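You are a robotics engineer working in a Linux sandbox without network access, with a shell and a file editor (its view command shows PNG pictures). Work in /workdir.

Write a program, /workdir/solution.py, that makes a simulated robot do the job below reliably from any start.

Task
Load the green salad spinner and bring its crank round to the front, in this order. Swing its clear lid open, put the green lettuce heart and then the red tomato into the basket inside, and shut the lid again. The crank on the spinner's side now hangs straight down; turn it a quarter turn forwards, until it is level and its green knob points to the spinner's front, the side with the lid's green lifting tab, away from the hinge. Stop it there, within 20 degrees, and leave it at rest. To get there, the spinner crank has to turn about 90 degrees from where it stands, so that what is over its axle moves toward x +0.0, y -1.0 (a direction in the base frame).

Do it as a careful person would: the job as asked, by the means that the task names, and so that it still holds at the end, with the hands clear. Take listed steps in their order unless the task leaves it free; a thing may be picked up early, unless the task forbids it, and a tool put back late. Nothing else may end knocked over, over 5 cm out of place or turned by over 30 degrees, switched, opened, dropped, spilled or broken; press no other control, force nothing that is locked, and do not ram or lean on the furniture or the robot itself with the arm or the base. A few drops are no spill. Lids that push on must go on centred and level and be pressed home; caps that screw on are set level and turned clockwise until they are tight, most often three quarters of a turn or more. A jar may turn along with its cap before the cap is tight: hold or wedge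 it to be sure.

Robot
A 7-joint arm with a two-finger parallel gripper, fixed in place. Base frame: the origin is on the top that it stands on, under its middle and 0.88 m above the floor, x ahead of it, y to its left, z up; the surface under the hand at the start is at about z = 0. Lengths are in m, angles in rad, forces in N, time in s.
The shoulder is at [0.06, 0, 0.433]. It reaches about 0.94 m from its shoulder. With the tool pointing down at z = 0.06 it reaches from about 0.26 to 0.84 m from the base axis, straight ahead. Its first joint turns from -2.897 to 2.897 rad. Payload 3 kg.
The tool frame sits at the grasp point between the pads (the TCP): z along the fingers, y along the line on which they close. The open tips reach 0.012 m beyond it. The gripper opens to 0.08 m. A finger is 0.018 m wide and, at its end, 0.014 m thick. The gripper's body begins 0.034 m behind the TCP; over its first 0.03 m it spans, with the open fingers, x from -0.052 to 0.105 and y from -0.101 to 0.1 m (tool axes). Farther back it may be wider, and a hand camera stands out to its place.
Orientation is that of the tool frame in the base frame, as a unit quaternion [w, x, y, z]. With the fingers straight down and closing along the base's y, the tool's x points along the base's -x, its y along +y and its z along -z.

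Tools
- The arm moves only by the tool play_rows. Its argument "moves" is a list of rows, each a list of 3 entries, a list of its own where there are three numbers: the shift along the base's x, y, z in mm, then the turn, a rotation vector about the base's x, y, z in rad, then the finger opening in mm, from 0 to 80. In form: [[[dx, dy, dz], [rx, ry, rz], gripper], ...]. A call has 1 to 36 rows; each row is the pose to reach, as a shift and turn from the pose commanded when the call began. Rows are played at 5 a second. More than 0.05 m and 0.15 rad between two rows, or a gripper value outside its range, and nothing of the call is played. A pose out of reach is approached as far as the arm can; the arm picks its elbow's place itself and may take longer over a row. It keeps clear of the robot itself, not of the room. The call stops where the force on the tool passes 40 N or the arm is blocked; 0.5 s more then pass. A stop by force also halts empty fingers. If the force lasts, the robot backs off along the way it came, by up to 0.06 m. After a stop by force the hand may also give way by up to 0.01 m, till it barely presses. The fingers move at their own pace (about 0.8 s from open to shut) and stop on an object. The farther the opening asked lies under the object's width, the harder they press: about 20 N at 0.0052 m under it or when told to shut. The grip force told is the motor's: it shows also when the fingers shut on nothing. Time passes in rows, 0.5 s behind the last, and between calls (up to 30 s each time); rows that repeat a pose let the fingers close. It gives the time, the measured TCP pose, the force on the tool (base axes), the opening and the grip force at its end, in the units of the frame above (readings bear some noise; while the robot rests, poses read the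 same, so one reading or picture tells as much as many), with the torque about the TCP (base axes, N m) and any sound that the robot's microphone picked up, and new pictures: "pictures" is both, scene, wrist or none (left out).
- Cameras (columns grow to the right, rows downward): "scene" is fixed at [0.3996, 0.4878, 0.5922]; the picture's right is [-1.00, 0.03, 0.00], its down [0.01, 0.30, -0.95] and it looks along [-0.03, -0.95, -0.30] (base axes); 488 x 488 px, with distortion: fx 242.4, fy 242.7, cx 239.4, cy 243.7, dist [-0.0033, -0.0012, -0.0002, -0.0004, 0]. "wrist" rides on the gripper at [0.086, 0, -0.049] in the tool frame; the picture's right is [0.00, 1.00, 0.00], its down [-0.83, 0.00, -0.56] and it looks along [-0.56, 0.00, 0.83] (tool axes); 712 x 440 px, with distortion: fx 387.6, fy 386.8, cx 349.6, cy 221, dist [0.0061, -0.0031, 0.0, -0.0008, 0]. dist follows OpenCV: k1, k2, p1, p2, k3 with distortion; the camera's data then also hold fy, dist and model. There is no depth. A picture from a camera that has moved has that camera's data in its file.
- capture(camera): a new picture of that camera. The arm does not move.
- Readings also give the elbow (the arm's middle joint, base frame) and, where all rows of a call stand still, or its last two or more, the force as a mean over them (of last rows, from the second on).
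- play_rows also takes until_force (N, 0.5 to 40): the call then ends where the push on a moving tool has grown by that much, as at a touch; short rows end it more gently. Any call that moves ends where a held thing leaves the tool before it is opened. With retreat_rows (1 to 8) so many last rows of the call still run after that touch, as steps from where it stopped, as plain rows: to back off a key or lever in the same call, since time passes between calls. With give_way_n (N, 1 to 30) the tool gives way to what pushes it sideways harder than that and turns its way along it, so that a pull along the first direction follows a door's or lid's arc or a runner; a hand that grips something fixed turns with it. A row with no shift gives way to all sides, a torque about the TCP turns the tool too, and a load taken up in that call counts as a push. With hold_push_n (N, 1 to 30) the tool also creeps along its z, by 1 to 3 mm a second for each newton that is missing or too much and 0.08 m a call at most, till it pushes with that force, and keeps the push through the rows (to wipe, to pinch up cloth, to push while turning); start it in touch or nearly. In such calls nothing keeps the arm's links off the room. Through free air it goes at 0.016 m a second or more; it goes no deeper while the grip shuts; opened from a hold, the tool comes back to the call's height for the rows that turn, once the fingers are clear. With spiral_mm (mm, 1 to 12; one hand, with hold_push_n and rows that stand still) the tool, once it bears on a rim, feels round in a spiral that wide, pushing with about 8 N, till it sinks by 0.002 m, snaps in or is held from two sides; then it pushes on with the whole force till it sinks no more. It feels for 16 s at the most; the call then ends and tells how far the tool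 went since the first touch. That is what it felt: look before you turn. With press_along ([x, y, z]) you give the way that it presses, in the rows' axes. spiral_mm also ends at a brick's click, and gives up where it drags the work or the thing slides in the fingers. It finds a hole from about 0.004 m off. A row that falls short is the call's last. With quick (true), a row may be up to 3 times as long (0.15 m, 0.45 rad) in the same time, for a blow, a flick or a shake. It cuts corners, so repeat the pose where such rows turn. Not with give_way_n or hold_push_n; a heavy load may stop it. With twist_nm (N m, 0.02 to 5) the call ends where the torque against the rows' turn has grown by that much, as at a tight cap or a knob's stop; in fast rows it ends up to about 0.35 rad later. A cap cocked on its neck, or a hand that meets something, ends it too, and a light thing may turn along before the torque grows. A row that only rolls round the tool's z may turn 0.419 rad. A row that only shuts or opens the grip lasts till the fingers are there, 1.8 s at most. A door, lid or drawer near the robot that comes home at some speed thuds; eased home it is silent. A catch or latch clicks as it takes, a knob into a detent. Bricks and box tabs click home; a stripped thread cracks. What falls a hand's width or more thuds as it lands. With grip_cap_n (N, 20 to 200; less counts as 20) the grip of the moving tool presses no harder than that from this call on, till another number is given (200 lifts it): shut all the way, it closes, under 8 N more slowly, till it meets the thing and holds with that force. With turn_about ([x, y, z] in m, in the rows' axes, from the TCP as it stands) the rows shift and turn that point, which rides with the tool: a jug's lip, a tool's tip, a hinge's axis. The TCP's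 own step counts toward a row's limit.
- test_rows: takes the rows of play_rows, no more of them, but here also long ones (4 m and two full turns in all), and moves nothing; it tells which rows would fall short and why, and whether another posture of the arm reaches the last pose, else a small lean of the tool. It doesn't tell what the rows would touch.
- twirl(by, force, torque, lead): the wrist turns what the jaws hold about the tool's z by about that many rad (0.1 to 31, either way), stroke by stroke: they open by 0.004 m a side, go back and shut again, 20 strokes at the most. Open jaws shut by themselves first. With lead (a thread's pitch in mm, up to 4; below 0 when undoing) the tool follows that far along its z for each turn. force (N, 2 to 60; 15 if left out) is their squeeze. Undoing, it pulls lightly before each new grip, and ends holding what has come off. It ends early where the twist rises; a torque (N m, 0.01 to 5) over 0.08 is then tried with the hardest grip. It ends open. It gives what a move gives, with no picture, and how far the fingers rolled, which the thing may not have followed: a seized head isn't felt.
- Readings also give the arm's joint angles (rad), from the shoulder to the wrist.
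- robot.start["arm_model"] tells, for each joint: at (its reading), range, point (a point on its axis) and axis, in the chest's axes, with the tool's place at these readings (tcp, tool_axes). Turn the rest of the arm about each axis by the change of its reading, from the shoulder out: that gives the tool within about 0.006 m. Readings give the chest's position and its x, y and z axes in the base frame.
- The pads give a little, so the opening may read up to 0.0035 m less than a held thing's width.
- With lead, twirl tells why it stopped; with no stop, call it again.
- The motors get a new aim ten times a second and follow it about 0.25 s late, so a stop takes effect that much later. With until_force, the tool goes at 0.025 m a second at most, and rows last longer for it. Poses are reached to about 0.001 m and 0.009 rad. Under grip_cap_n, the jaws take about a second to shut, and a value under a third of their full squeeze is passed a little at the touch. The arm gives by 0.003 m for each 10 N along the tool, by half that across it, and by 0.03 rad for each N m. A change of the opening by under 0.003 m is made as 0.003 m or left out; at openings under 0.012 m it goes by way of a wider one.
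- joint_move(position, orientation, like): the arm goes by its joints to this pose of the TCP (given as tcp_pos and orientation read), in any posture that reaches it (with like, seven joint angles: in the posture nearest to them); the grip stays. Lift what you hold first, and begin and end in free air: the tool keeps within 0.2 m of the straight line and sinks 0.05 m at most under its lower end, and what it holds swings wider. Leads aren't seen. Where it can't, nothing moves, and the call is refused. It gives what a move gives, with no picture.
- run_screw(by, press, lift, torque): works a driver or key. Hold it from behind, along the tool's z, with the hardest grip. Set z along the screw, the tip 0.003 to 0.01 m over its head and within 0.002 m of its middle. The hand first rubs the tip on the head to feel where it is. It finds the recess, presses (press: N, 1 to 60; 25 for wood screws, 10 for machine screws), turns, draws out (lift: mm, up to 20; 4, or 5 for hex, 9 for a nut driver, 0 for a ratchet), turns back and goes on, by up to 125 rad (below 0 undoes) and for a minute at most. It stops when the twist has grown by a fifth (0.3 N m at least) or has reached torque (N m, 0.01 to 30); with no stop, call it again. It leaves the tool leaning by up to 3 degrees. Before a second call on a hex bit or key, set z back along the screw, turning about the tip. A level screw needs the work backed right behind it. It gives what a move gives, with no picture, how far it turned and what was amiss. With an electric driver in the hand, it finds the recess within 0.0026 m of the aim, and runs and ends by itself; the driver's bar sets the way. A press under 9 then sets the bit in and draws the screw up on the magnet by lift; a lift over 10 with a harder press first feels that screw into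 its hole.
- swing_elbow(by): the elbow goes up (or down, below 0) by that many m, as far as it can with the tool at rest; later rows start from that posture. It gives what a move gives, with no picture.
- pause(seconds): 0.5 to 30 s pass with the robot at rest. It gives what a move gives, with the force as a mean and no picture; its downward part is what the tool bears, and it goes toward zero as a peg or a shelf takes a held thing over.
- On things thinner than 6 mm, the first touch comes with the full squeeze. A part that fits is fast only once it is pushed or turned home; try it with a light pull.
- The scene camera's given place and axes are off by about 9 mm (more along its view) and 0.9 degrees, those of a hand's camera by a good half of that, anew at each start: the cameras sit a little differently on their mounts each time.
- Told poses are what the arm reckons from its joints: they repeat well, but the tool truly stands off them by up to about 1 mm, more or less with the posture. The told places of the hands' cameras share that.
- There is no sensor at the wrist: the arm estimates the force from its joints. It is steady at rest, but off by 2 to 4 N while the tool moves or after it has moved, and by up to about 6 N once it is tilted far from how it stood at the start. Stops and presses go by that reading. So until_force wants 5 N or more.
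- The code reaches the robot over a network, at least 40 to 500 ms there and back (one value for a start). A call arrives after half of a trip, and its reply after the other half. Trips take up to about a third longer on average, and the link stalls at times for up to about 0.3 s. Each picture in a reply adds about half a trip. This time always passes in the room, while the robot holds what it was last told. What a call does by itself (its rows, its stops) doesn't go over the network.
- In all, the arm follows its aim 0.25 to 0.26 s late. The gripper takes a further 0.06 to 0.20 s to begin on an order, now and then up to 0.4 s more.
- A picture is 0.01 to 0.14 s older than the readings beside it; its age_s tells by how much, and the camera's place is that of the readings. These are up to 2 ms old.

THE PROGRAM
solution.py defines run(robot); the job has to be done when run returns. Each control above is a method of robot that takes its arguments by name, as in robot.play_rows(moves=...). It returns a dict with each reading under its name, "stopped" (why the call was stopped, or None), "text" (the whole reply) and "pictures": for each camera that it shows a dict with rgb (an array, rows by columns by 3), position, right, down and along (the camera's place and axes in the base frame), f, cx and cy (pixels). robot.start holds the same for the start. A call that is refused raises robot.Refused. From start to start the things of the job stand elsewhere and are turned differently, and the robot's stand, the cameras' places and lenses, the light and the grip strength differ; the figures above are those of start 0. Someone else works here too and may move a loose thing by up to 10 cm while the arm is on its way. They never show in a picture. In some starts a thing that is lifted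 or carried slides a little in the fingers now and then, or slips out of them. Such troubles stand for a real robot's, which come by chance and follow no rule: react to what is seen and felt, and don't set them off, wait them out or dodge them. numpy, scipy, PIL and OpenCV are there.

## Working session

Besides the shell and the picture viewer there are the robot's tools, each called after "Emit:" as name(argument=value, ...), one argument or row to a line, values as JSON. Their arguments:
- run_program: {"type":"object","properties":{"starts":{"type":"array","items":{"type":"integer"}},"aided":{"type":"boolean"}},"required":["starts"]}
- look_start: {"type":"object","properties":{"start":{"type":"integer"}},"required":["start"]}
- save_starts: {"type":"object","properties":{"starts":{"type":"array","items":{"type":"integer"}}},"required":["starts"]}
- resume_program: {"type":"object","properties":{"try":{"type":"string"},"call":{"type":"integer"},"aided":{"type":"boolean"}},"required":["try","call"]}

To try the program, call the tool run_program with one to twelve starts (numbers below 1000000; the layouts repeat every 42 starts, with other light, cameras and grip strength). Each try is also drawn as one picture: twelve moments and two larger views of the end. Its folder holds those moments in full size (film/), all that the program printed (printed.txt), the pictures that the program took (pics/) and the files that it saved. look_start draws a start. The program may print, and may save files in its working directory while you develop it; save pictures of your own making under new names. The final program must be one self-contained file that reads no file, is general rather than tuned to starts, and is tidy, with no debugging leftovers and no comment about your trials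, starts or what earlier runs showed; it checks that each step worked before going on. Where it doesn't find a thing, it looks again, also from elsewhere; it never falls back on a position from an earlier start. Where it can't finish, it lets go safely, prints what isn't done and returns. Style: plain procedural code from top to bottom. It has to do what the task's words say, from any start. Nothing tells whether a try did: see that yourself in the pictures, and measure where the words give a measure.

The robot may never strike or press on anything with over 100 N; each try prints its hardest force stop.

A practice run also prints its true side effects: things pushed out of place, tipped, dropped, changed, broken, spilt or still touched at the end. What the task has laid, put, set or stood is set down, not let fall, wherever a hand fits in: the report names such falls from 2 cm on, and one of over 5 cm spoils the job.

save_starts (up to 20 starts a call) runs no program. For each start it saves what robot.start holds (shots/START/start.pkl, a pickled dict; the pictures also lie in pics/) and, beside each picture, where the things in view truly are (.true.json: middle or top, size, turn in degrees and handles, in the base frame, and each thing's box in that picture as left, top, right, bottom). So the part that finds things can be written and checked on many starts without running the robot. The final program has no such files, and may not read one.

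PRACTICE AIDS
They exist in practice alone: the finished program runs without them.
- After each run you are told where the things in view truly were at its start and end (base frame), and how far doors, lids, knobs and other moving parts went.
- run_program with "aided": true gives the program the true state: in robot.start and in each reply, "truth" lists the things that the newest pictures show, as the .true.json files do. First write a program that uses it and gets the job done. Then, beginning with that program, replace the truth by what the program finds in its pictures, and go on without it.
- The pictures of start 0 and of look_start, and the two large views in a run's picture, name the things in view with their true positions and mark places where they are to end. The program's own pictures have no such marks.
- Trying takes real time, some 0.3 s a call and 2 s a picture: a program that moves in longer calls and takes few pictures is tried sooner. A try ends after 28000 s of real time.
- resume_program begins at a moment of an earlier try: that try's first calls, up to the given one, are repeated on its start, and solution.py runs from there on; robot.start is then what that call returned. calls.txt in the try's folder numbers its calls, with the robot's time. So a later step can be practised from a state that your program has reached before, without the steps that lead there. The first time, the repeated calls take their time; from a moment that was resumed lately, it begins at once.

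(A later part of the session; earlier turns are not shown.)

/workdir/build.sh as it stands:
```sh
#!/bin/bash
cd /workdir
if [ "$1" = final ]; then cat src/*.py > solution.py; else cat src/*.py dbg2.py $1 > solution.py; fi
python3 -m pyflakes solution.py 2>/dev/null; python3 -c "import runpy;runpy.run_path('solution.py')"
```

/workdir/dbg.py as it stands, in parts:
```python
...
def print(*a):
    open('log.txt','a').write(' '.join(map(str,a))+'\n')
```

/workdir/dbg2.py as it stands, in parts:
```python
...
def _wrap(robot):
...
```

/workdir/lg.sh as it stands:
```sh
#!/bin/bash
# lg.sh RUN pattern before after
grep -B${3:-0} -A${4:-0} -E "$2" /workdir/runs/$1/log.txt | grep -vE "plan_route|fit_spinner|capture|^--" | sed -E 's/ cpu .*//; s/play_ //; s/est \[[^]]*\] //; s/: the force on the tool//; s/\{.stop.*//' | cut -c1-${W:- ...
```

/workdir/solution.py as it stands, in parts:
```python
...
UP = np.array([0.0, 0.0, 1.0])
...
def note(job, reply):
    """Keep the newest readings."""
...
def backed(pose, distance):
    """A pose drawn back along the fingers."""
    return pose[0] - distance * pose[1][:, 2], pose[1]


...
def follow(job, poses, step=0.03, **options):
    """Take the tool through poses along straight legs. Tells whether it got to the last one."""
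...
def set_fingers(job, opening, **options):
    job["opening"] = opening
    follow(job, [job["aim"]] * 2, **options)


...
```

```bash
cd /workdir; ls runs/011_start0 runs/024_start20 | head -40; for r in 009 010 011 012 013 014 015; do echo "== $r"; cat runs/${r}_start0/log.txt runs/${r}_start0/printed.txt 2>/dev/null | grep -E "gap 0.0[345]" | grep -oE "t [0-9.]+|gap [0-9.]+ [0-9.]+|STOP.{50}" | tr '\n' ' ' | cut -c1-700; echo; done
```

```text
runs/011_start0:
calls.txt
film
film.png
log.txt
pics
printed.txt
shot_01_first.pkl
shot_02_spinner.pkl
shot_03_spinner.pkl
shot_04_scene.pkl
shot_05_lid.pkl
shot_06_lid.pkl
shot_07_lid.pkl
shot_08_lid.pkl
shot_09_lid.pkl
shot_10_lid.pkl
shot_11_lettuce.pkl
shot_12_lettuce.pkl
shot_13_lettuce.pkl
shot_14_basket.pkl
shot_15_tomato.pkl
shot_16_tomato.pkl
shot_17_tomato.pkl
shot_18_basket.pkl
shot_19_lid.pkl
shot_20_lid.pkl
shot_21_lid.pkl
shot_22_lid.pkl
shot_23_lid.pkl
shot_24_lid.pkl
shot_25_crank.pkl
shot_26_crank.pkl
solution.py

runs/024_start20:
calls.txt
film
film.png
log.txt
== 009

== 010

== 011
t 22.4 gap 0.0599 19.7 t 44.6 gap 0.0599 20.4 t 51.7 gap 0.0599 20.2 t 64.2 gap 0.0599 20.8 t 71.3 gap 0.0599 19.6 t 88.9 gap 0.0413 16.0 t 91.7 gap 0.0412 16.4 t 95.3 gap 0.0412 16.3 t 97.7 gap 0.0412 16.4 t 99.7 gap 0.0412 15.7 t 104.1 gap 0.0412 16.1 t 105.4 gap 0.0532 0.0 t 109.7 gap 0.0532 0.0 t 130.0 gap 0.0531 17.1 t 132.8 gap 0.0529 16.7 t 136.1 gap 0.0529 16.9 t 137.5 gap 0.0529 17.0 t 138.9 gap 0.0529 17.0 t 140.9 gap 0.0529 16.4 t 145.3 gap 0.0529 17.0 t 173.1 gap 0.0599 19.9 

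== 012
t 89.2 gap 0.0589 0.1 t 90.2 gap 0.0559 0.2 t 91.3 gap 0.0529 0.1 t 92.3 gap 0.0498 0.1 t 93.8 gap 0.0447 15.2 t 95.8 gap 0.0441 14.1 t 99.4 gap 0.0441 14.4 t 101.8 gap 0.047 0.1 t 103.8 gap 0.047 0.0 t 108.2 gap 0.047 0.1 t 109.4 gap 0.0589 0.1 t 113.7 gap 0.0589 0.1 t 127.3 gap 0.0582 2.5 t 129.1 gap 0.0573 4.4 t 130.8 gap 0.0554 10.4 t 133.0 gap 0.0556 10.8 t 137.1 gap 0.0556 10.6 t 138.5 gap 0.0556 10.8 t 140.1 gap 0.0556 10.9 t 142.1 gap 0.0556 11.0 t 146.6 gap 0.0556 10.0 

== 013
t 88.4 gap 0.0559 0.1 t 89.4 gap 0.0498 0.1 t 91.0 gap 0.0498 0.2 t 93.6 gap 0.0498 0.1 t 95.0 gap 0.0559 0.1 t 96.0 gap 0.0493 1.0 t 97.6 gap 0.0491 0.6 t 100.2 gap 0.0491 0.2 t 101.6 gap 0.0561 0.1 t 103.1 gap 0.0479 2.4 t 104.7 gap 0.0479 2.4 t 107.3 gap 0.0479 2.7 t 108.7 gap 0.0559 0.0 t 110.1 gap 0.0477 3.6 t 111.7 gap 0.0479 2.8 t 114.3 gap 0.0479 3.4 t 115.7 gap 0.0559 0.1 t 117.7 gap 0.0475 4.0 t 119.3 gap 0.0475 3.2 t 121.9 gap 0.0475 3.8 t 123.5 gap 0.0564 0.0 t 125.3 gap 0.0465 5.1 t 126.9 gap 0.0465 5.3 t 129.6 gap 0.0465 5.3 t 131.1 gap 0.0566 0.0 t 132.8 gap 0.0459 7.7 t 134.4 gap 0.0459 7.3 t 137.0 gap 0.0459 7.3 

== 014
t 89.6 gap 0.0444 14.1 t 91.2 gap 0.0441 13.7 t 93.6 gap 0.0501 0.1 t 94.9 gap 0.044 13.8 t 96.5 gap 0.0475 0.2 t 98.9 gap 0.0504 0.0 t 100.2 gap 0.047 2.2 t 101.8 gap 0.047 2.3 t 104.5 gap 0.0531 0.1 t 105.5 gap 0.05 0.1 t 106.6 gap 0.044 13.3 t 108.3 gap 0.044 13.1 t 111.2 gap 0.0456 5.7 t 112.8 gap 0.0456 5.3 t 115.5 gap 0.0517 0.0 t 117.2 gap 0.0456 5.6 t 118.8 gap 0.0456 5.3 t 121.3 gap 0.0497 0.0 t 123.0 gap 0.0455 5.1 t 124.6 gap 0.0455 5.4 t 127.3 gap 0.0479 1.2 t 129.0 gap 0.0455 5.1 t 130.6 gap 0.0455 4.8 t 132.8 gap 0.0496 0.1 t 134.2 gap 0.0468 2.7 t 135.7 gap 0.0448 7.5 t 137.3 gap 0.0448 7.7 t 140.7 gap 0.0445 7.9 t 142.3 gap 0.0445 8.3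 t 145.7 gap 0.0455 4.9 t 147.3 gap 0.0455

== 015
t 90.3 gap 0.0454 9.7 t 93.9 gap 0.0448 10.7 t 97.4 gap 0.0444 12.2 t 100.9 gap 0.0456 5.8 t 102.7 gap 0.0437 10.8 t 106.0 gap 0.0428 15.3 t 107.5 gap 0.044 6.6 t 111.0 gap 0.0431 10.5 t 113.8 gap 0.0428 12.4 t 115.4 gap 0.0447 5.1 t 116.7 gap 0.0431 10.7 t 119.7 gap 0.0444 5.2 t 123.3 gap 0.044 7.0 t 126.8 gap 0.0435 7.9 t 130.3 gap 0.0433 18.0 t 131.3 gap 0.0433 8.0 t 134.3 gap 0.0449 2.6 t 135.5 gap 0.0435 7.4 t 139.3 gap 0.0426 11.2 t 142.2 gap 0.0461 0.7 t 143.9 gap 0.0442 6.3 t 145.4 gap 0.0426 10.7 t 148.8 gap 0.0444 3.5 t 152.4 gap 0.0437 5.0 t 156.1 gap 0.043 7.7 t 159.2 gap 0.0423 15.5 t 160.8 gap 0.0431 7.7 t 163.7 gap 0.0421 13.3 t 165.4 gap 0.0435 7.1 t 169.6 gap 0.0426 10.8 t 1
```

```bash
cd /workdir; ./lg.sh 024_start20 "pick True lettuce" 6 0; cat /tmp/x.py; grep -n "" runs/024_start20/calls.txt | sed -n 55,66p | cut -c1-150
```

```text
>> look_for ([0.133, -0.18, 0.024],0.246,dict) lettuce heart hd 12 true [0.133, -0.18, 0.024] yaw -175.0 tilt 8
#58 t 132.4 p [0.1419, -0.1797, 0.0249] q [-0.65, 0.7, -0.15, 2.68, -0.98, 0.58, 0.2] F [-0.6, -2.5, 1.2] gap 0.0798 0.1 rows 18  
#59 t 134.6 p [0.1419, -0.1795, 0.025] q [-0.65, 0.7, -0.15, 2.68, -0.98, 0.58, 0.2] F [-0.7, -2.5, 1.2] gap 0.045 16.3 rows 2  
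#60 t 137.2 p [0.2027, -0.1764, 0.0842] q [-0.69, 0.47, 0.03, 2.7, -0.74, 0.8, 0.04] F [-3.8, -0.2, -1.3] gap 0.045 16.1 rows 8  
#61 t 139.7 p [0.2023, -0.1759, 0.22] q [-0.68, -0.07, 0.1, 2.84, -0.48, 1.11, -0.24] F [-2.1, -0.7, -2.2] gap 0.045 16.6 rows 8  
>> pick True lettuce heart hd 12 true [0.194, -0.177, 0.219] yaw -175.0 tilt 8

def run(robot):
    robot=_wrap(robot);job=dict(robot=robot,opening=OPEN0);note(job,robot.start);job['aim']=job['pose']
    for k in range(2):
        set_fingers(job,job['opening']-0.0031);_b.print(job['opening'],job['gap'],job['reply']['finger_force'],job['reply']['stopped'])
        set_fingers(job,job['opening']);_b.print(job['opening'],job['gap'],job['reply']['finger_force'])
OPEN0=0.0415
55:55 125.3 s capture
56:56 127.1 s play_rows
57:57 127.5 s capture
58:58 132.4 s play_rows
59:59 134.6 s play_rows
60:60 137.2 s play_rows
61:61 139.7 s play_rows
62:62 145.0 s joint_move
63:63 146.8 s joint_move
64:64 148.6 s play_rows
65:65 152.7 s play_rows
66:66 158.4 s play_rows
```

```bash
cd /workdir; cat > /tmp/x.py <<'E'

def run(robot):
    robot=_wrap(robot);job=dict(robot=robot,opening=0.08);note(job,robot.start);job['aim']=job['pose']
    set_fingers(job,ASK);_b.print(job['opening'],job['gap'],job['reply']['finger_force'])
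    p,r=job['aim']
    follow(job,[(p+0.02*UP,r)]*20);_b.print(job['opening'],job['gap'],job['reply']['finger_force'])
    follow(job,[(p,r)],step=0.005);set_fingers(job,0.08)
    follow(job,[backed((p,r),0.06)])
ASK=0.040
E
cat src/*.py dbg2.py /tmp/x.py > solution.py
```

```text
(no output)
```

Emit:
resume_program(
  try="024_start20",
  call=58,
)

```text
start 20: the program ran to its end; ended at 145 s after 5 calls; force stops 0; side effects: none; picture: runs/025_start20/film.png
truly, at the start (base frame, m): spinner lid middle [0.23, -0.477, 0.168], turned to -0.0 degrees (shut 0.0, open 100.0); lettuce heart middle [0.133, -0.18, 0.024], turned -175.0 degrees; spinner basket inside top [0.23, -0.48, 0.049], turned 90.0 degrees; tomato middle [0.245, -0.01, 0.024], turned -97.0 degrees; spinner crank middle [0.03, -0.48, 0.042], turned to 90.0 degrees (shut 0.0, open 360.0); cocoa can middle [0.18, -0.535, 0.74], turned -179.0 degrees; pumpkin can middle [0.059, -0.533, 0.735], turned -176.0 degrees; baking powder can middle [0.289, -0.529, 0.725], turned 177.0 degrees; pumpkin can middle [-0.057, -0.535, 0.735], turned -175.0 degrees; waffle mix box middle [0.43, -0.52, 0.78], turned 179.0 degrees
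truly, at the end (base frame, m): spinner lid middle [0.229, -0.623, 0.292], turned to 96.9 degrees (shut 0.0, open 100.0); lettuce heart middle [0.133, -0.181, 0.024], turned -175.0 degrees; tomato middle [0.245, -0.01, 0.024], turned -97.0 degrees; spinner crank middle [0.03, -0.48, 0.042], turned to 90.0 degrees (shut 0.0, open 360.0); orange half middle [0.215, -0.238, 0.024], turned 180.0 degrees; chopping board middle [0.25, -0.218, 0.004], turned 180.0 degrees; orange half middle [0.295, -0.198, 0.024], turned 180.0 degrees; orange half middle [0.375, -0.238, 0.024], turned 180.0 degrees; baking bench third drawer middle [0.131, -0.109, -0.135], slid to 0.0 (shut 0.0, open 0.36); side plate middle [-0.05, -0.23, 0.011], turned 180.0 degrees; spinner basket middle [0.229, -0.48, 0.085], turned to 450.1 degrees (shut 0.0, open 360.0); salad spinner middle [0.203, -0.49, 0.085], turned -180.0 degrees; juice glass middle [0.51, -0.185, 0.043], turned 180.0 degrees; juice glass middle [0.53, -0.28, 0.043], turned 180.0 degrees; bean cup middle [-0.21, -0.25, 0.03], turned 180.0 degrees; baking bench second drawer middle [0.569, -0.11, -0.135], slid to 0.0 (shut 0.0, open 0.36)
truly, parts that move: spinner lid turns from 0 (shut) to 100 (open) degrees: -0 at the start, -0 to 96.9 on the way, 96.9 at the end; spinner crank turns from 0 (shut) to 360 (open) degrees: 90 at the start, 90 to 90 on the way, 90 at the end; citrus press lever turns from -75 (shut) to 6 (open) degrees: -74.9 at the start, -74.9 to -74.9 on the way, -74.9 at the end; spinner basket turns from 0 (shut) to 360 (open) degrees: 450 at the start, 450 to 450.1 on the way, 450.1 at the end; baking bench third drawer slides from 0 (shut) to 360 (open) mm: 0 at the start, 0 to 0 on the way, 0 at the end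; baking bench second drawer slides from 0 (shut) to 360 (open) mm: 0 at the start, 0 to 0 on the way, 0 at the end
0.04 0.0445 19.7
0.04 0.0442 19.2
```

```bash
cd /workdir; sed -i 's/ASK=0.040/ASK=0.038/' /tmp/x.py; cat src/*.py dbg2.py /tmp/x.py > solution.py
```

```text
(no output)
```

Emit:
resume_program(
  try="024_start20",
  call=58,
)

```text
start 20: the program ran to its end; ended at 145 s after 5 calls; force stops 0; side effects: none; picture: runs/026_start20/film.png
truly, at the start (base frame, m): spinner lid middle [0.23, -0.477, 0.168], turned to -0.0 degrees (shut 0.0, open 100.0); lettuce heart middle [0.133, -0.18, 0.024], turned -175.0 degrees; spinner basket inside top [0.23, -0.48, 0.049], turned 90.0 degrees; tomato middle [0.245, -0.01, 0.024], turned -97.0 degrees; spinner crank middle [0.03, -0.48, 0.042], turned to 90.0 degrees (shut 0.0, open 360.0); cocoa can middle [0.18, -0.535, 0.74], turned -179.0 degrees; pumpkin can middle [0.059, -0.533, 0.735], turned -176.0 degrees; baking powder can middle [0.289, -0.529, 0.725], turned 177.0 degrees; pumpkin can middle [-0.057, -0.535, 0.735], turned -175.0 degrees; waffle mix box middle [0.43, -0.52, 0.78], turned 179.0 degrees
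truly, at the end (base frame, m): spinner lid middle [0.229, -0.623, 0.292], turned to 96.9 degrees (shut 0.0, open 100.0); lettuce heart middle [0.133, -0.181, 0.024], turned -175.0 degrees; tomato middle [0.245, -0.01, 0.024], turned -97.0 degrees; spinner crank middle [0.03, -0.48, 0.042], turned to 90.0 degrees (shut 0.0, open 360.0); orange half middle [0.215, -0.238, 0.024], turned 180.0 degrees; chopping board middle [0.25, -0.218, 0.004], turned 180.0 degrees; orange half middle [0.295, -0.198, 0.024], turned 180.0 degrees; orange half middle [0.375, -0.238, 0.024], turned 180.0 degrees; baking bench third drawer middle [0.131, -0.109, -0.135], slid to 0.0 (shut 0.0, open 0.36); side plate middle [-0.05, -0.23, 0.011], turned 180.0 degrees; spinner basket middle [0.229, -0.48, 0.085], turned to 450.1 degrees (shut 0.0, open 360.0); salad spinner middle [0.203, -0.49, 0.085], turned -180.0 degrees; juice glass middle [0.51, -0.185, 0.043], turned 180.0 degrees; juice glass middle [0.53, -0.28, 0.043], turned 180.0 degrees; bean cup middle [-0.21, -0.25, 0.03], turned 180.0 degrees; baking bench second drawer middle [0.569, -0.11, -0.135], slid to 0.0 (shut 0.0, open 0.36)
truly, parts that move: spinner lid turns from 0 (shut) to 100 (open) degrees: -0 at the start, -0 to 96.9 on the way, 96.9 at the end; spinner crank turns from 0 (shut) to 360 (open) degrees: 90 at the start, 90 to 90 on the way, 90 at the end; baking bench third drawer slides from 0 (shut) to 360 (open) mm: 0 at the start, 0 to 0 on the way, 0 at the end; spinner basket turns from 0 (shut) to 360 (open) degrees: 450.1 at the start, 450.1 to 450.1 on the way, 450.1 at the end; baking bench second drawer slides from 0 (shut) to 360 (open) mm: 0 at the start, 0 to 0 on the way, 0 at the end
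0.038 0.0424 19.2
0.038 0.0424 19.6
```

```bash
cd /workdir; sed -i 's/ASK=0.038/ASK=0.0395/' /tmp/x.py; cat src/*.py dbg2.py /tmp/x.py > solution.py; ./lg.sh 024_start7 "pick True lettuce" 4 0
```

```text
#59 t 121.6 p [0.1419, -0.1805, 0.0253] q [-0.64, 0.7, -0.15, 2.68, -1.0, 0.58, 0.2] F [1.1, 2.6, -0.7] gap 0.0798 0.0 rows 18  
#60 t 123.2 p [0.1419, -0.1805, 0.0254] q [-0.64, 0.7, -0.15, 2.68, -1.0, 0.58, 0.2] F [0.9, 2.6, -0.6] gap 0.0451 15.0 rows 2  
#61 t 125.5 p [0.2025, -0.1757, 0.0841] q [-0.65, 0.47, 0.01, 2.7, -0.74, 0.78, 0.04] F [1.3, 3.4, -2.9] gap 0.0451 15.5 rows 8  
#62 t 127.9 p [0.2023, -0.1757, 0.22] q [-0.64, -0.07, 0.07, 2.85, -0.5, 1.11, -0.24] F [1.3, 1.4, -3.2] gap 0.0451 15.4 rows 8  
>> pick True lettuce heart hd 13 true [0.193, -0.177, 0.218] yaw -175.0 tilt 8
```

Emit:
resume_program(
  try="024_start7",
  call=59,
)

```text
start 7: the program ran to its end; ended at 133 s after 5 calls; force stops 0; side effects: none; picture: runs/027_start7/film.png
truly, at the start (base frame, m): spinner lid middle [0.23, -0.477, 0.168], turned to -0.0 degrees (shut 0.0, open 100.0); lettuce heart middle [0.133, -0.18, 0.024], turned -175.0 degrees; tomato middle [0.441, -0.016, 0.024], turned 129.0 degrees; spinner crank middle [0.03, -0.48, 0.042], turned to 90.0 degrees (shut 0.0, open 360.0); baking powder can middle [0.289, -0.529, 0.725], turned 177.0 degrees; waffle mix box middle [0.43, -0.52, 0.78], turned 179.0 degrees; cocoa can middle [0.18, -0.535, 0.74], turned -179.0 degrees; corn starch box middle [0.583, -0.522, 0.75], turned 177.0 degrees
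truly, at the end (base frame, m): spinner lid middle [0.229, -0.621, 0.292], turned to 96.2 degrees (shut 0.0, open 100.0); lettuce heart middle [0.133, -0.182, 0.024], turned -175.0 degrees; tomato middle [0.441, -0.016, 0.024], turned 129.0 degrees; spinner crank middle [0.03, -0.479, 0.042], turned to 90.0 degrees (shut 0.0, open 360.0); orange half middle [0.215, -0.238, 0.024], turned 180.0 degrees; chopping board middle [0.25, -0.218, 0.004], turned 180.0 degrees; orange half middle [0.295, -0.198, 0.024], turned 180.0 degrees; orange half middle [0.375, -0.238, 0.024], turned 180.0 degrees; baking bench third drawer middle [0.131, -0.109, -0.135], slid to 0.0 (shut 0.0, open 0.36); side plate middle [-0.05, -0.23, 0.011], turned 180.0 degrees; spinner basket middle [0.229, -0.479, 0.085], turned to 450.1 degrees (shut 0.0, open 360.0); salad spinner middle [0.203, -0.489, 0.085], turned 180.0 degrees; juice glass middle [0.51, -0.185, 0.043], turned 180.0 degrees; juice glass middle [0.53, -0.28, 0.043], turned 180.0 degrees; bean cup middle [-0.21, -0.25, 0.03], turned 180.0 degrees; baking bench second drawer middle [0.569, -0.11, -0.135], slid to 0.0 (shut 0.0, open 0.36)
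truly, parts that move: spinner lid turns from 0 (shut) to 100 (open) degrees: -0 at the start, -0 to 96.2 on the way, 96.2 at the end; spinner crank turns from 0 (shut) to 360 (open) degrees: 90 at the start, 90 to 90 on the way, 90 at the end; citrus press lever turns from -75 (shut) to 6 (open) degrees: -74.9 at the start, -74.9 to -74.9 on the way, -74.9 at the end; spinner basket turns from 0 (shut) to 360 (open) degrees: 450 at the start, 450 to 450.1 on the way, 450.1 at the end; baking bench third drawer slides from 0 (shut) to 360 (open) mm: 0 at the start, 0 to 0 on the way, 0 at the end; baking bench second drawer slides from 0 (shut) to 360 (open) mm: 0 at the start, 0 to 0 on the way, 0 at the end
0.0395 0.0437 15.7
0.0395 0.0437 15.3
```

```bash
cd /workdir; for f in runs/02[024]_start*/log.txt; do echo -n "$f: "; grep "look_for" $f | grep -oE "(lettuce heart|tomato) est .* true \[[^]]*\]" | sed -E 's/ est .* true//' | uniq | tr '\n' ' '; echo; done | cut -c6-200; ./build.sh && echo ok
```

```text
020_start1/log.txt: lettuce heart [0.133, -0.18, 0.024] tomato [0.49, -0.001, 0.024] 
020_start10/log.txt: lettuce heart [0.18, -0.217, 0.024] tomato [0.074, -0.227, 0.024] 
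020_start17/log.txt: lettuce heart [0.18, 0.183, 0.024] 
020_start19/log.txt: 
020_start27/log.txt: lettuce heart [0.256, 0.002, 0.024] tomato [0.184, 0.166, 0.024] 
020_start39/log.txt: lettuce heart [0.221, -0.033, 0.024] tomato [0.263, 0.252, 0.024] 
020_start9/log.txt: lettuce heart [0.233, -0.18, 0.024] tomato [0.468, -0.015, 0.024] 
022_start17/log.txt: lettuce heart [0.18, 0.183, 0.024] tomato [0.008, 0.529, 0.024] 
022_start19/log.txt: lettuce heart [0.18, -0.217, 0.024] tomato [-0.005, -0.182, 0.024] 
022_start2/log.txt: lettuce heart [0.183, -0.18, 0.024] tomato [0.282, 0.076, 0.024] 
022_start3/log.txt: lettuce heart [0.183, -0.18, 0.024] tomato [0.489, 0.015, 0.024] 
022_start39/log.txt: lettuce heart [0.221, -0.033, 0.024] tomato [0.263, 0.252, 0.024] 
022_start4/log.txt: lettuce heart [0.183, -0.18, 0.024] tomato [0.286, 0.067, 0.024] 
022_start5/log.txt: lettuce heart [0.183, -0.18, 0.024] tomato [0.531, 0.093, 0.024] 
022_start6/log.txt: lettuce heart [0.183, -0.18, 0.024] tomato [0.498, -0.081, 0.024] 
024_start11/log.txt: lettuce heart [0.233, -0.18, 0.024] tomato [0.565, -0.04, 0.024] 
024_start12/log.txt: lettuce heart [0.233, -0.18, 0.024] tomato [0.272, -0.029, 0.024] 
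024_start13/log.txt: lettuce heart [0.183, -0.18, 0.024] tomato [0.519, 0.035, 0.024] 
024_start20/log.txt: lettuce heart [0.133, -0.18, 0.024] tomato [0.245, -0.01, 0.024] 
024_start22/log.txt: lettuce heart [0.18, -0.217, 0.024] tomato [0.006, -0.217, 0.024] 
024_start36/log.txt: lettuce heart [0.18, -0.217, 0.024] tomato [0.087, -0.209, 0.024] 
024_start7/log.txt: lettuce heart [0.133, -0.18, 0.024] tomato [0.441, -0.016, 0.024] 
024_start8/log.txt: lettuce heart [0.183, -0.18, 0.024] tomato [0.373, 0.016, 0.024] 
ok
```

Emit:
run_program(
  starts=[1022,1029,1034,1025,1047,1036,1037,1031],
)

```text
start 1022: the program ran to its end; ended at 386 s after 169 calls; force stops 0; side effects: none; picture: runs/028_start1022/film.png
truly, at the start (base frame, m): spinner lid middle [0.28, -0.477, 0.168], turned to -0.0 degrees (shut 0.0, open 100.0); lettuce heart middle [0.183, -0.18, 0.024], turned -175.0 degrees; tomato middle [0.325, 0.003, 0.024], turned -157.0 degrees; spinner crank middle [0.08, -0.48, 0.042], turned to 90.0 degrees (shut 0.0, open 360.0); pumpkin can middle [-0.007, -0.535, 0.735], turned -175.0 degrees; pumpkin can middle [0.109, -0.534, 0.735], turned -176.0 degrees; sprinkles jar middle [-0.197, -0.516, 0.73], turned -180.0 degrees; nutmeg jar middle [-0.282, -0.517, 0.73], turned -177.0 degrees; cocoa can middle [0.23, -0.535, 0.74], turned -179.0 degrees; cloves jar middle [-0.367, -0.518, 0.73], turned 175.0 degrees; baking powder can middle [0.339, -0.529, 0.725], turned 177.0 degrees
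truly, at the end (base frame, m): spinner lid middle [0.28, -0.478, 0.168], turned to -0.0 degrees (shut 0.0, open 100.0); lettuce heart middle [0.227, -0.495, 0.065], turned -61.0 degrees; tomato middle [0.323, -0.457, 0.073], turned -156.0 degrees; spinner crank middle [0.082, -0.442, 0.074], turned to 178.8 degrees (shut 0.0, open 360.0); spinner basket middle [0.28, -0.481, 0.085], turned to 893.8 degrees (shut 0.0, open 360.0); salad spinner middle [0.254, -0.49, 0.085], turned 178.0 degrees; side plate middle [0.0, -0.23, 0.011], turned 180.0 degrees; hand coffee mill middle [-0.12, -0.52, 0.095], turned 180.0 degrees; coffee mill drawer middle [-0.12, -0.491, 0.035], slid to 0.0 (shut 0.0, open 0.085); orange half middle [0.265, -0.238, 0.024], turned 180.0 degrees; chopping board middle [0.3, -0.218, 0.004], turned 180.0 degrees; coffee mill crank middle [-0.219, -0.562, 0.104], turned to 0.7 degrees (shut 0.0, open 360.0); orange half middle [0.345, -0.198, 0.024], turned 180.0 degrees; orange half middle [0.425, -0.238, 0.024], turned 180.0 degrees
truly, parts that move: spinner lid turns from 0 (shut) to 100 (open) degrees: -0 at the start, -0 to 97 on the way, -0 at the end; spinner crank turns from 0 (shut) to 360 (open) degrees: 90 at the start, 89.7 to 178.8 on the way, 178.8 at the end; citrus press lever turns from -75 (shut) to 6 (open) degrees: -74.9 at the start, -74.9 to -74.9 on the way, -74.9 at the end; spinner basket turns from 0 (shut) to 360 (open) degrees: 450 at the start, 448.6 to 893.8 on the way, 893.8 at the end; coffee mill drawer slides from 0 (shut) to 85 (open) mm: 0 at the start, 0 to 0 on the way, 0 at the end; baking bench third drawer slides from 0 (shut) to 360 (open) mm: 0 at the start, 0 to 0 on the way, 0 at the end; baking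 bench second drawer slides from 0 (shut) to 360 (open) mm: 0 at the start, 0 to 0 on the way, 0 at the end; coffee mill crank turns from 0 (shut) to 360 (open) degrees: 0.7 at the start, 0.7 to 0.7 on the way, 0.7 at the end
Done: lettuce heart and tomato in, lid shut, crank 89 degrees from hanging.
calls [169, 34] cpu 76

start 1029: the program ran to its end; ended at 382 s after 167 calls; force stops 0; side effects: none; picture: runs/028_start1029/film.png
truly, at the start (base frame, m): spinner lid middle [0.33, -0.477, 0.168], turned to -0.0 degrees (shut 0.0, open 100.0); lettuce heart middle [0.233, -0.18, 0.024], turned -175.0 degrees; spinner basket inside top [0.33, -0.48, 0.049], turned 90.0 degrees; tomato middle [0.629, -0.004, 0.024], turned 51.0 degrees; spinner crank middle [0.13, -0.48, 0.042], turned to 90.0 degrees (shut 0.0, open 360.0); pumpkin can middle [0.043, -0.535, 0.735], turned -175.0 degrees; vanilla bottle middle [-0.063, -0.516, 0.735], turned 175.0 degrees; pumpkin can middle [0.159, -0.534, 0.735], turned -176.0 degrees; sprinkles jar middle [-0.147, -0.516, 0.73], turned -180.0 degrees; cocoa can middle [0.28, -0.535, 0.74], turned -179.0 degrees; baking powder can middle [0.389, -0.529, 0.725], turned 177.0 degrees
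truly, at the end (base frame, m): spinner lid middle [0.332, -0.479, 0.168], turned to -0.0 degrees (shut 0.0, open 100.0); lettuce heart middle [0.288, -0.504, 0.065], turned -43.0 degrees; tomato middle [0.354, -0.444, 0.073], turned -140.0 degrees; spinner crank middle [0.134, -0.443, 0.073], turned to 176.6 degrees (shut 0.0, open 360.0); spinner basket middle [0.332, -0.481, 0.085], turned to 882.9 degrees (shut 0.0, open 360.0); salad spinner middle [0.306, -0.491, 0.085], turned 178.0 degrees; side plate middle [0.05, -0.23, 0.011], turned 180.0 degrees; hand coffee mill middle [-0.07, -0.52, 0.095], turned 180.0 degrees; coffee mill drawer middle [-0.07, -0.491, 0.035], slid to 0.0 (shut 0.0, open 0.085); orange half middle [0.315, -0.238, 0.024], turned 180.0 degrees; bean cup middle [-0.11, -0.25, 0.03], turned 180.0 degrees; chopping board middle [0.35, -0.218, 0.004], turned 180.0 degrees; orange half middle [0.395, -0.198, 0.024], turned 180.0 degrees; orange half middle [0.475, -0.238, 0.024], turned 180.0 degrees
truly, parts that move: spinner lid turns from 0 (shut) to 100 (open) degrees: -0 at the start, -0 to 96.5 on the way, -0 at the end; spinner crank turns from 0 (shut) to 360 (open) degrees: 90 at the start, 89.8 to 176.6 on the way, 176.6 at the end; citrus press lever turns from -75 (shut) to 6 (open) degrees: -74.9 at the start, -74.9 to -74.9 on the way, -74.9 at the end; spinner basket turns from 0 (shut) to 360 (open) degrees: 450 at the start, 449 to 882.9 on the way, 882.9 at the end; baking bench third drawer slides from 0 (shut) to 360 (open) mm: 0 at the start, 0 to 0 on the way, 0 at the end; baking bench second drawer slides from 0 (shut) to 360 (open) mm: 0 at the start, 0 to 0 on the way, 0 at the end; waffle iron dial turns from 0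 (shut) to 60 (open) degrees: 0 at the start, 0 to 0 on the way, 0 at the end; coffee mill drawer slides from 0 (shut) to 85 (open) mm: 0 at the start, 0 to 0 on the way, 0 at the end
Done: lettuce heart and tomato in, lid shut, crank 87 degrees from hanging.
calls [167, 34] cpu 69

start 1034: the program ran to its end; ended at 390 s after 171 calls; force stops 0; side effects: none; picture: runs/028_start1034/film.png
truly, at the start (base frame, m): spinner lid middle [0.23, -0.477, 0.168], turned to -0.0 degrees (shut 0.0, open 100.0); lettuce heart middle [0.133, -0.18, 0.024], turned -175.0 degrees; spinner basket inside top [0.23, -0.48, 0.049], turned 90.0 degrees; tomato middle [0.494, 0.004, 0.024], turned 135.0 degrees; spinner crank middle [0.03, -0.48, 0.042], turned to 90.0 degrees (shut 0.0, open 360.0); baking powder can middle [0.289, -0.529, 0.725], turned 177.0 degrees; waffle mix box middle [0.43, -0.52, 0.78], turned 179.0 degrees; cocoa can middle [0.18, -0.535, 0.74], turned -179.0 degrees; corn starch box middle [0.583, -0.522, 0.75], turned 177.0 degrees; citrus press lever middle [0.51, -0.508, 0.367], turned to -74.9 degrees (shut -75.0, open 6.0)
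truly, at the end (base frame, m): spinner lid middle [0.228, -0.478, 0.168], turned to -0.0 degrees (shut 0.0, open 100.0); lettuce heart middle [0.182, -0.515, 0.065], turned -55.0 degrees; tomato middle [0.245, -0.437, 0.073], turned -53.0 degrees; spinner crank middle [0.028, -0.449, 0.072], turned to 175.8 degrees (shut 0.0, open 360.0); spinner basket middle [0.228, -0.481, 0.085], turned to 878.8 degrees (shut 0.0, open 360.0); salad spinner middle [0.202, -0.491, 0.085], turned -180.0 degrees; hand coffee mill middle [-0.17, -0.52, 0.095], turned 180.0 degrees; coffee mill drawer middle [-0.17, -0.491, 0.035], slid to 0.0 (shut 0.0, open 0.085); side plate middle [-0.05, -0.23, 0.011], turned 180.0 degrees; orange half middle [0.215, -0.238, 0.024], turned 180.0 degrees; bean cup middle [-0.21, -0.25, 0.03], turned 180.0 degrees; chopping board middle [0.25, -0.218, 0.004], turned 180.0 degrees; orange half middle [0.295, -0.198, 0.024], turned 180.0 degrees
truly, parts that move: spinner lid turns from 0 (shut) to 100 (open) degrees: -0 at the start, -0 to 96.9 on the way, -0 at the end; spinner crank turns from 0 (shut) to 360 (open) degrees: 90 at the start, 89.2 to 175.8 on the way, 175.8 at the end; citrus press lever turns from -75 (shut) to 6 (open) degrees: -74.9 at the start, -74.9 to -74.9 on the way, -74.9 at the end; spinner basket turns from 0 (shut) to 360 (open) degrees: 450 at the start, 445.8 to 878.9 on the way, 878.8 at the end; baking bench third drawer slides from 0 (shut) to 360 (open) mm: 0 at the start, 0 to 0 on the way, 0 at the end; waffle iron dial turns from 0 (shut) to 60 (open) degrees: 0 at the start, 0 to 0 on the way, 0 at the end; waffle iron lid turns from 0 (shut) to 98 (open) degrees: -0 at the start, -0 to -0 on the way, -0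 at the end; baking bench second drawer slides from 0 (shut) to 360 (open) mm: 0 at the start, 0 to 0 on the way, 0 at the end
Done: lettuce heart and tomato in, lid shut, crank 87 degrees from hanging.
calls [171, 35] cpu 83

start 1025: the program ran to its end; ended at 386 s after 175 calls; force stops 0; side effects: none; picture: runs/028_start1025/film.png
truly, at the start (base frame, m): spinner lid middle [0.477, 0.28, 0.168], turned to -0.0 degrees (shut 0.0, open 100.0); lettuce heart middle [0.18, 0.183, 0.024], turned -85.0 degrees; spinner basket inside top [0.48, 0.28, 0.049], turned 180.0 degrees; tomato middle [0.008, 0.529, 0.024], turned -49.0 degrees; spinner crank middle [0.48, 0.081, 0.042], turned to 90.0 degrees (shut 0.0, open 360.0); cocoa can middle [0.535, 0.23, 0.74], turned -89.0 degrees; baking powder can middle [0.529, 0.339, 0.725], turned -93.0 degrees; pumpkin can middle [0.533, 0.11, 0.735], turned -86.0 degrees; pumpkin can middle [0.535, -0.007, 0.735], turned -85.0 degrees; waffle mix box middle [0.52, 0.48, 0.78], turned -91.0 degrees; citrus press lever middle [0.508, 0.56, 0.367], turned to -74.9 degrees (shut -75.0, open 6.0); vanilla bottle middle [0.516, -0.113, 0.735], turned -95.0 degrees
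truly, at the end (base frame, m): spinner lid middle [0.48, 0.278, 0.168], turned to -0.0 degrees (shut 0.0, open 100.0); lettuce heart middle [0.529, 0.257, 0.065], turned 54.0 degrees; spinner basket inside top [0.483, 0.278, 0.049], turned 98.0 degrees; tomato middle [0.433, 0.271, 0.073], turned 42.0 degrees; spinner crank middle [0.446, 0.079, 0.073], turned to 178.1 degrees (shut 0.0, open 360.0); spinner basket middle [0.483, 0.278, 0.085], turned to 890.3 degrees (shut 0.0, open 360.0); salad spinner middle [0.492, 0.251, 0.085], turned -91.0 degrees; side plate middle [0.23, 0.0, 0.011], turned -90.0 degrees; coffee mill drawer middle [0.491, -0.12, 0.035], slid to 0.0 (shut 0.0, open 0.085); hand coffee mill middle [0.52, -0.12, 0.095], turned -90.0 degrees; orange half middle [0.238, 0.265, 0.024], turned -90.0 degrees; chopping board middle [0.218, 0.3, 0.004], turned -90.0 degrees; bean cup middle [0.25, -0.16, 0.03], turned -90.0 degrees; coffee mill crank middle [0.562, -0.219, 0.104], turned to 0.7 degrees (shut 0.0, open 360.0); orange half middle [0.198, 0.345, 0.024], turned -90.0 degrees; orange half middle [0.238, 0.425, 0.024], turned -90.0 degrees
truly, parts that move: spinner lid turns from 0 (shut) to 100 (open) degrees: -0 at the start, -0 to 96.9 on the way, -0 at the end; spinner crank turns from 0 (shut) to 360 (open) degrees: 90 at the start, 89.3 to 178.1 on the way, 178.1 at the end; citrus press lever turns from -75 (shut) to 6 (open) degrees: -74.9 at the start, -74.9 to -74.9 on the way, -74.9 at the end; spinner basket turns from 0 (shut) to 360 (open) degrees: 450 at the start, 446.6 to 890.3 on the way, 890.3 at the end; coffee mill drawer slides from 0 (shut) to 85 (open) mm: 0 at the start, 0 to 0 on the way, 0 at the end; waffle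 iron lid turns from 0 (shut) to 98 (open) degrees: -0 at the start, -0 to -0 on the way, -0 at the end; coffee mill crank turns from 0 (shut) to 360 (open) degrees: 0.7 at the start, 0.7 to 0.7 on the way, 0.7 at the end
Done: lettuce heart and tomato in, lid shut, crank 90 degrees from hanging.
calls [175, 37] cpu 84

start 1047: the program ran to its end; ended at 485 s after 181 calls; force stops 0; side effects: none; picture: runs/028_start1047/film.png
truly, at the start (base frame, m): spinner lid middle [0.5, -0.175, 0.168], turned to -0.0 degrees (shut 0.0, open 100.0); lettuce heart middle [0.221, -0.033, 0.024], turned -130.0 degrees; tomato middle [0.263, 0.252, 0.024], turned 152.0 degrees; spinner crank middle [0.361, -0.318, 0.042], turned to 90.0 degrees (shut 0.0, open 360.0); baking powder can middle [0.579, -0.169, 0.725], turned -138.0 degrees; pumpkin can middle [0.419, -0.335, 0.735], turned -131.0 degrees; waffle mix box middle [0.672, -0.063, 0.78], turned -136.0 degrees; citrus press lever middle [0.72, 0.002, 0.367], turned to -74.9 degrees (shut -75.0, open 6.0); pumpkin can middle [0.338, -0.418, 0.735], turned -130.0 degrees
truly, at the end (base frame, m): spinner lid middle [0.507, -0.172, 0.168], turned to -0.0 degrees (shut 0.0, open 100.0); lettuce heart middle [0.5, -0.231, 0.065], turned 5.0 degrees; tomato middle [0.497, -0.129, 0.073], turned 167.0 degrees; spinner crank middle [0.346, -0.293, 0.073], turned to 176.6 degrees (shut 0.0, open 360.0); spinner basket middle [0.509, -0.174, 0.085], turned to 883.1 degrees (shut 0.0, open 360.0); salad spinner middle [0.498, -0.2, 0.085], turned -135.0 degrees; side plate middle [0.127, -0.198, 0.011], turned -135.0 degrees; hand coffee mill middle [0.248, -0.488, 0.095], turned -135.0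 degrees; coffee mill drawer middle [0.227, -0.467, 0.035], slid to 0.0 (shut 0.0, open 0.085); orange half middle [0.32, -0.016, 0.024], turned -135.0 degrees; chopping board middle [0.331, 0.023, 0.004], turned -135.0 degrees; orange half middle [0.349, 0.069, 0.024], turned -135.0 degrees; orange half middle [0.433, 0.097, 0.024], turned -135.0 degrees
truly, parts that move: spinner lid turns from 0 (shut) to 100 (open) degrees: -0 at the start, -0 to 97 on the way, -0 at the end; spinner crank turns from 0 (shut) to 360 (open) degrees: 90 at the start, 89.8 to 176.7 on the way, 176.6 at the end; citrus press lever turns from -75 (shut) to 6 (open) degrees: -74.9 at the start, -74.9 to -74.9 on the way, -74.9 at the end; spinner basket turns from 0 (shut) to 360 (open) degrees: 450 at the start, 448.8 to 883.7 on the way, 883.1 at the end; coffee mill drawer slides from 0 (shut) to 85 (open) mm: 0 at the start, 0 to 0 on the way, 0 at the end; waffle iron lid turns from 0 (shut) to 98 (open) degrees: -0 at the start, -0 to -0 on the way, -0 at the end; waffle iron dial turns from 0 (shut) to 60 (open) degrees: 0 at the start, 0 to 0 on the way, 0 at the end
Done: lettuce heart and tomato in, lid shut, crank 87 degrees from hanging.
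calls [181, 35] cpu 116

start 1036: the program ran to its end; ended at 344 s after 165 calls; force stops 0; side effects: none; picture: runs/028_start1036/film.png
truly, at the start (base frame, m): spinner lid middle [0.33, -0.477, 0.168], turned to -0.0 degrees (shut 0.0, open 100.0); lettuce heart middle [0.233, -0.18, 0.024], turned -175.0 degrees; spinner basket inside top [0.33, -0.48, 0.049], turned 90.0 degrees; tomato middle [0.292, 0.087, 0.024], turned 128.0 degrees; spinner crank middle [0.131, -0.48, 0.042], turned to 90.0 degrees (shut 0.0, open 360.0); baking powder can middle [0.389, -0.529, 0.725], turned 177.0 degrees; cocoa can middle [0.28, -0.535, 0.74], turned -179.0 degrees; waffle mix box middle [0.53, -0.52, 0.78], turned 179.0 degrees
truly, at the end (base frame, m): spinner lid middle [0.329, -0.476, 0.168], turned to -0.0 degrees (shut 0.0, open 100.0); lettuce heart middle [0.274, -0.498, 0.065], turned -69.0 degrees; spinner basket inside top [0.329, -0.478, 0.049], turned 7.0 degrees; tomato middle [0.365, -0.443, 0.073], turned 125.0 degrees; spinner crank middle [0.129, -0.447, 0.074], turned to 178.7 degrees (shut 0.0, open 360.0); spinner basket middle [0.329, -0.478, 0.085], turned to 893.6 degrees (shut 0.0, open 360.0); salad spinner middle [0.303, -0.489, 0.085], turned -180.0 degrees; hand coffee mill middle [-0.07, -0.52, 0.095], turned -180.0 degrees; coffee mill drawer middle [-0.07, -0.491, 0.035], slid to 0.0 (shut 0.0, open 0.085); side plate middle [0.05, -0.23, 0.011], turned 180.0 degrees; orange half middle [0.315, -0.238, 0.024], turned -180.0 degrees; bean cup middle [-0.11, -0.25, 0.03], turned 180.0 degrees; chopping board middle [0.35, -0.218, 0.004], turned -180.0 degrees; orange half middle [0.395, -0.198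, 0.024], turned -180.0 degrees
truly, parts that move: spinner lid turns from 0 (shut) to 100 (open) degrees: -0 at the start, -0 to 97 on the way, -0 at the end; spinner crank turns from 0 (shut) to 360 (open) degrees: 90 at the start, 89.9 to 178.7 on the way, 178.7 at the end; citrus press lever turns from -75 (shut) to 6 (open) degrees: -74.9 at the start, -74.9 to -74.9 on the way, -74.9 at the end; spinner basket turns from 0 (shut) to 360 (open) degrees: 450 at the start, 449.3 to 893.6 on the way, 893.6 at the end; coffee mill drawer slides from 0 (shut) to 85 (open) mm: 0 at the start, 0 to 0 on the way, 0 at the end; baking bench third drawer slides from 0 (shut) to 360 (open) mm: 0 at the start, 0 to 0 on the way, 0 at the end; baking bench second drawer slides from 0 (shut) to 360 (open) mm: 0 at the start, 0 to 0 on the way, 0 at the end; coffee mill crank turns from 0 (shut) to 360 (open) degrees: 0.7 at the start, 0.7 to 0.7 on the way, 0.7 at the end
Done: lettuce heart and tomato in, lid shut, crank 90 degrees from hanging.
calls [165, 34] cpu 67

start 1037: the program ran to its end; ended at 375 s after 167 calls; force stops 0; side effects: none; picture: runs/028_start1037/film.png
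truly, at the start (base frame, m): spinner lid middle [0.23, -0.477, 0.168], turned to -0.0 degrees (shut 0.0, open 100.0); lettuce heart middle [0.133, -0.18, 0.024], turned -175.0 degrees; spinner basket inside top [0.23, -0.48, 0.049], turned 90.0 degrees; tomato middle [0.518, -0.038, 0.024], turned -109.0 degrees; spinner crank middle [0.03, -0.48, 0.042], turned to 90.0 degrees (shut 0.0, open 360.0); baking powder can middle [0.289, -0.529, 0.725], turned 177.0 degrees; cocoa can middle [0.18, -0.535, 0.74], turned -179.0 degrees; pumpkin can middle [0.059, -0.533, 0.735], turned -176.0 degrees; waffle mix box middle [0.43, -0.52, 0.78], turned 179.0 degrees; citrus press lever middle [0.51, -0.508, 0.367], turned to -74.9 degrees (shut -75.0, open 6.0); pumpkin can middle [-0.057, -0.535, 0.735], turned -175.0 degrees; corn starch box middle [0.583, -0.522, 0.75], turned 177.0 degrees
truly, at the end (base frame, m): spinner lid middle [0.23, -0.476, 0.168], turned to -0.0 degrees (shut 0.0, open 100.0); lettuce heart middle [0.175, -0.497, 0.065], turned -72.0 degrees; spinner basket inside top [0.23, -0.479, 0.049], turned 6.0 degrees; tomato middle [0.26, -0.439, 0.073], turned -11.0 degrees; spinner crank middle [0.031, -0.444, 0.074], turned to 178.6 degrees (shut 0.0, open 360.0); spinner basket middle [0.23, -0.479, 0.085], turned to 893.2 degrees (shut 0.0, open 360.0); salad spinner middle [0.204, -0.489, 0.085], turned 179.0 degrees; hand coffee mill middle [-0.17, -0.52, 0.095], turned 180.0 degrees; coffee mill drawer middle [-0.17, -0.491, 0.035], slid to 0.0 (shut 0.0, open 0.085); orange half middle [0.215, -0.238, 0.024], turned 180.0 degrees; bean cup middle [-0.21, -0.25, 0.03], turned 180.0 degrees; chopping board middle [0.25, -0.218, 0.004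], turned 180.0 degrees; orange half middle [0.295, -0.198, 0.024], turned 180.0 degrees; orange half middle [0.375, -0.238, 0.024], turned 180.0 degrees
truly, parts that move: spinner lid turns from 0 (shut) to 100 (open) degrees: -0 at the start, -0 to 97 on the way, -0 at the end; spinner crank turns from 0 (shut) to 360 (open) degrees: 90 at the start, 88.6 to 178.6 on the way, 178.6 at the end; citrus press lever turns from -75 (shut) to 6 (open) degrees: -74.9 at the start, -74.9 to -74.9 on the way, -74.9 at the end; spinner basket turns from 0 (shut) to 360 (open) degrees: 450 at the start, 443 to 893.2 on the way, 893.2 at the end; baking bench third drawer slides from 0 (shut) to 360 (open) mm: 0 at the start, 0 to 0 on the way, 0 at the end; baking bench second drawer slides from 0 (shut) to 360 (open) mm: 0 at the start, 0 to 0 on the way, 0 at the end; waffle iron dial turns from 0 (shut) to 60 (open) degrees: 0 at the start, 0 to 0 on the way, 0 at the end; coffee mill drawer slides from 0 (shut) to 85 (open) mm: 0 at the start, 0 to 0 on the way, 0 at the end
Done: lettuce heart and tomato in, lid shut, crank 89 degrees from hanging.
calls [167, 34] cpu 85

start 1031: the program ran to its end; ended at 369 s after 172 calls; force stops 0; side effects: none; picture: runs/028_start1031/film.png
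truly, at the start (base frame, m): spinner lid middle [0.28, -0.477, 0.168], turned to -0.0 degrees (shut 0.0, open 100.0); lettuce heart middle [0.183, -0.18, 0.024], turned -175.0 degrees; spinner basket inside top [0.28, -0.48, 0.049], turned 90.0 degrees; tomato middle [0.494, -0.07, 0.024], turned -171.0 degrees; spinner crank middle [0.08, -0.48, 0.042], turned to 90.0 degrees (shut 0.0, open 360.0); cocoa can middle [0.23, -0.535, 0.74], turned -179.0 degrees; waffle mix box middle [0.48, -0.52, 0.78], turned 179.0 degrees; pumpkin can middle [0.109, -0.534, 0.735], turned -176.0 degrees; citrus press lever middle [0.56, -0.508, 0.367], turned to -74.9 degrees (shut -75.0, open 6.0); corn starch box middle [0.633, -0.522, 0.75], turned 177.0 degrees
truly, at the end (base frame, m): spinner lid middle [0.281, -0.478, 0.168], turned to -0.0 degrees (shut 0.0, open 100.0); lettuce heart middle [0.23, -0.507, 0.065], turned -49.0 degrees; spinner basket inside top [0.281, -0.481, 0.049], turned 17.0 degrees; tomato middle [0.299, -0.443, 0.073], turned -65.0 degrees; spinner crank middle [0.081, -0.448, 0.072], turned to 176.5 degrees (shut 0.0, open 360.0); spinner basket middle [0.281, -0.481, 0.085], turned to 882.7 degrees (shut 0.0, open 360.0); salad spinner middle [0.255, -0.491, 0.085], turned 180.0 degrees; hand coffee mill middle [-0.12, -0.52, 0.095], turned 180.0 degrees; coffee mill drawer middle [-0.12, -0.491, 0.035], slid to 0.0 (shut 0.0, open 0.085); side plate middle [0.0, -0.23, 0.011], turned 180.0 degrees; orange half middle [0.265, -0.238, 0.024], turned 180.0 degrees; bean cup middle [-0.16, -0.25, 0.03], turned 180.0 degrees; chopping board middle [0.3, -0.218, 0.004], turned 180.0 degrees; orange half middle [0.345, -0.198, 0.024], turned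 180.0 degrees; orange half middle [0.425, -0.238, 0.024], turned 180.0 degrees
truly, parts that move: spinner lid turns from 0 (shut) to 100 (open) degrees: -0 at the start, -0 to 97.6 on the way, -0 at the end; spinner crank turns from 0 (shut) to 360 (open) degrees: 90 at the start, 89.8 to 176.5 on the way, 176.5 at the end; citrus press lever turns from -75 (shut) to 6 (open) degrees: -74.9 at the start, -74.9 to -74.9 on the way, -74.9 at the end; spinner basket turns from 0 (shut) to 360 (open) degrees: 450 at the start, 448.8 to 882.7 on the way, 882.7 at the end; coffee mill drawer slides from 0 (shut) to 85 (open) mm: 0 at the start, 0 to 0 on the way, 0 at the end; baking bench third drawer slides from 0 (shut) to 360 (open) mm: 0 at the start, 0 to 0 on the way, 0 at the end; baking bench second drawer slides from 0 (shut) to 360 (open) mm: 0 at the start, 0 to 0 on the way, 0 at the end; waffle iron dial turns from 0 (shut) to 60 (open) degrees: 0 at the start, 0 to 0 on the way, 0 at the end
Done: lettuce heart and tomato in, lid shut, crank 89 degrees from hanging.
calls [172, 34] cpu 74
```

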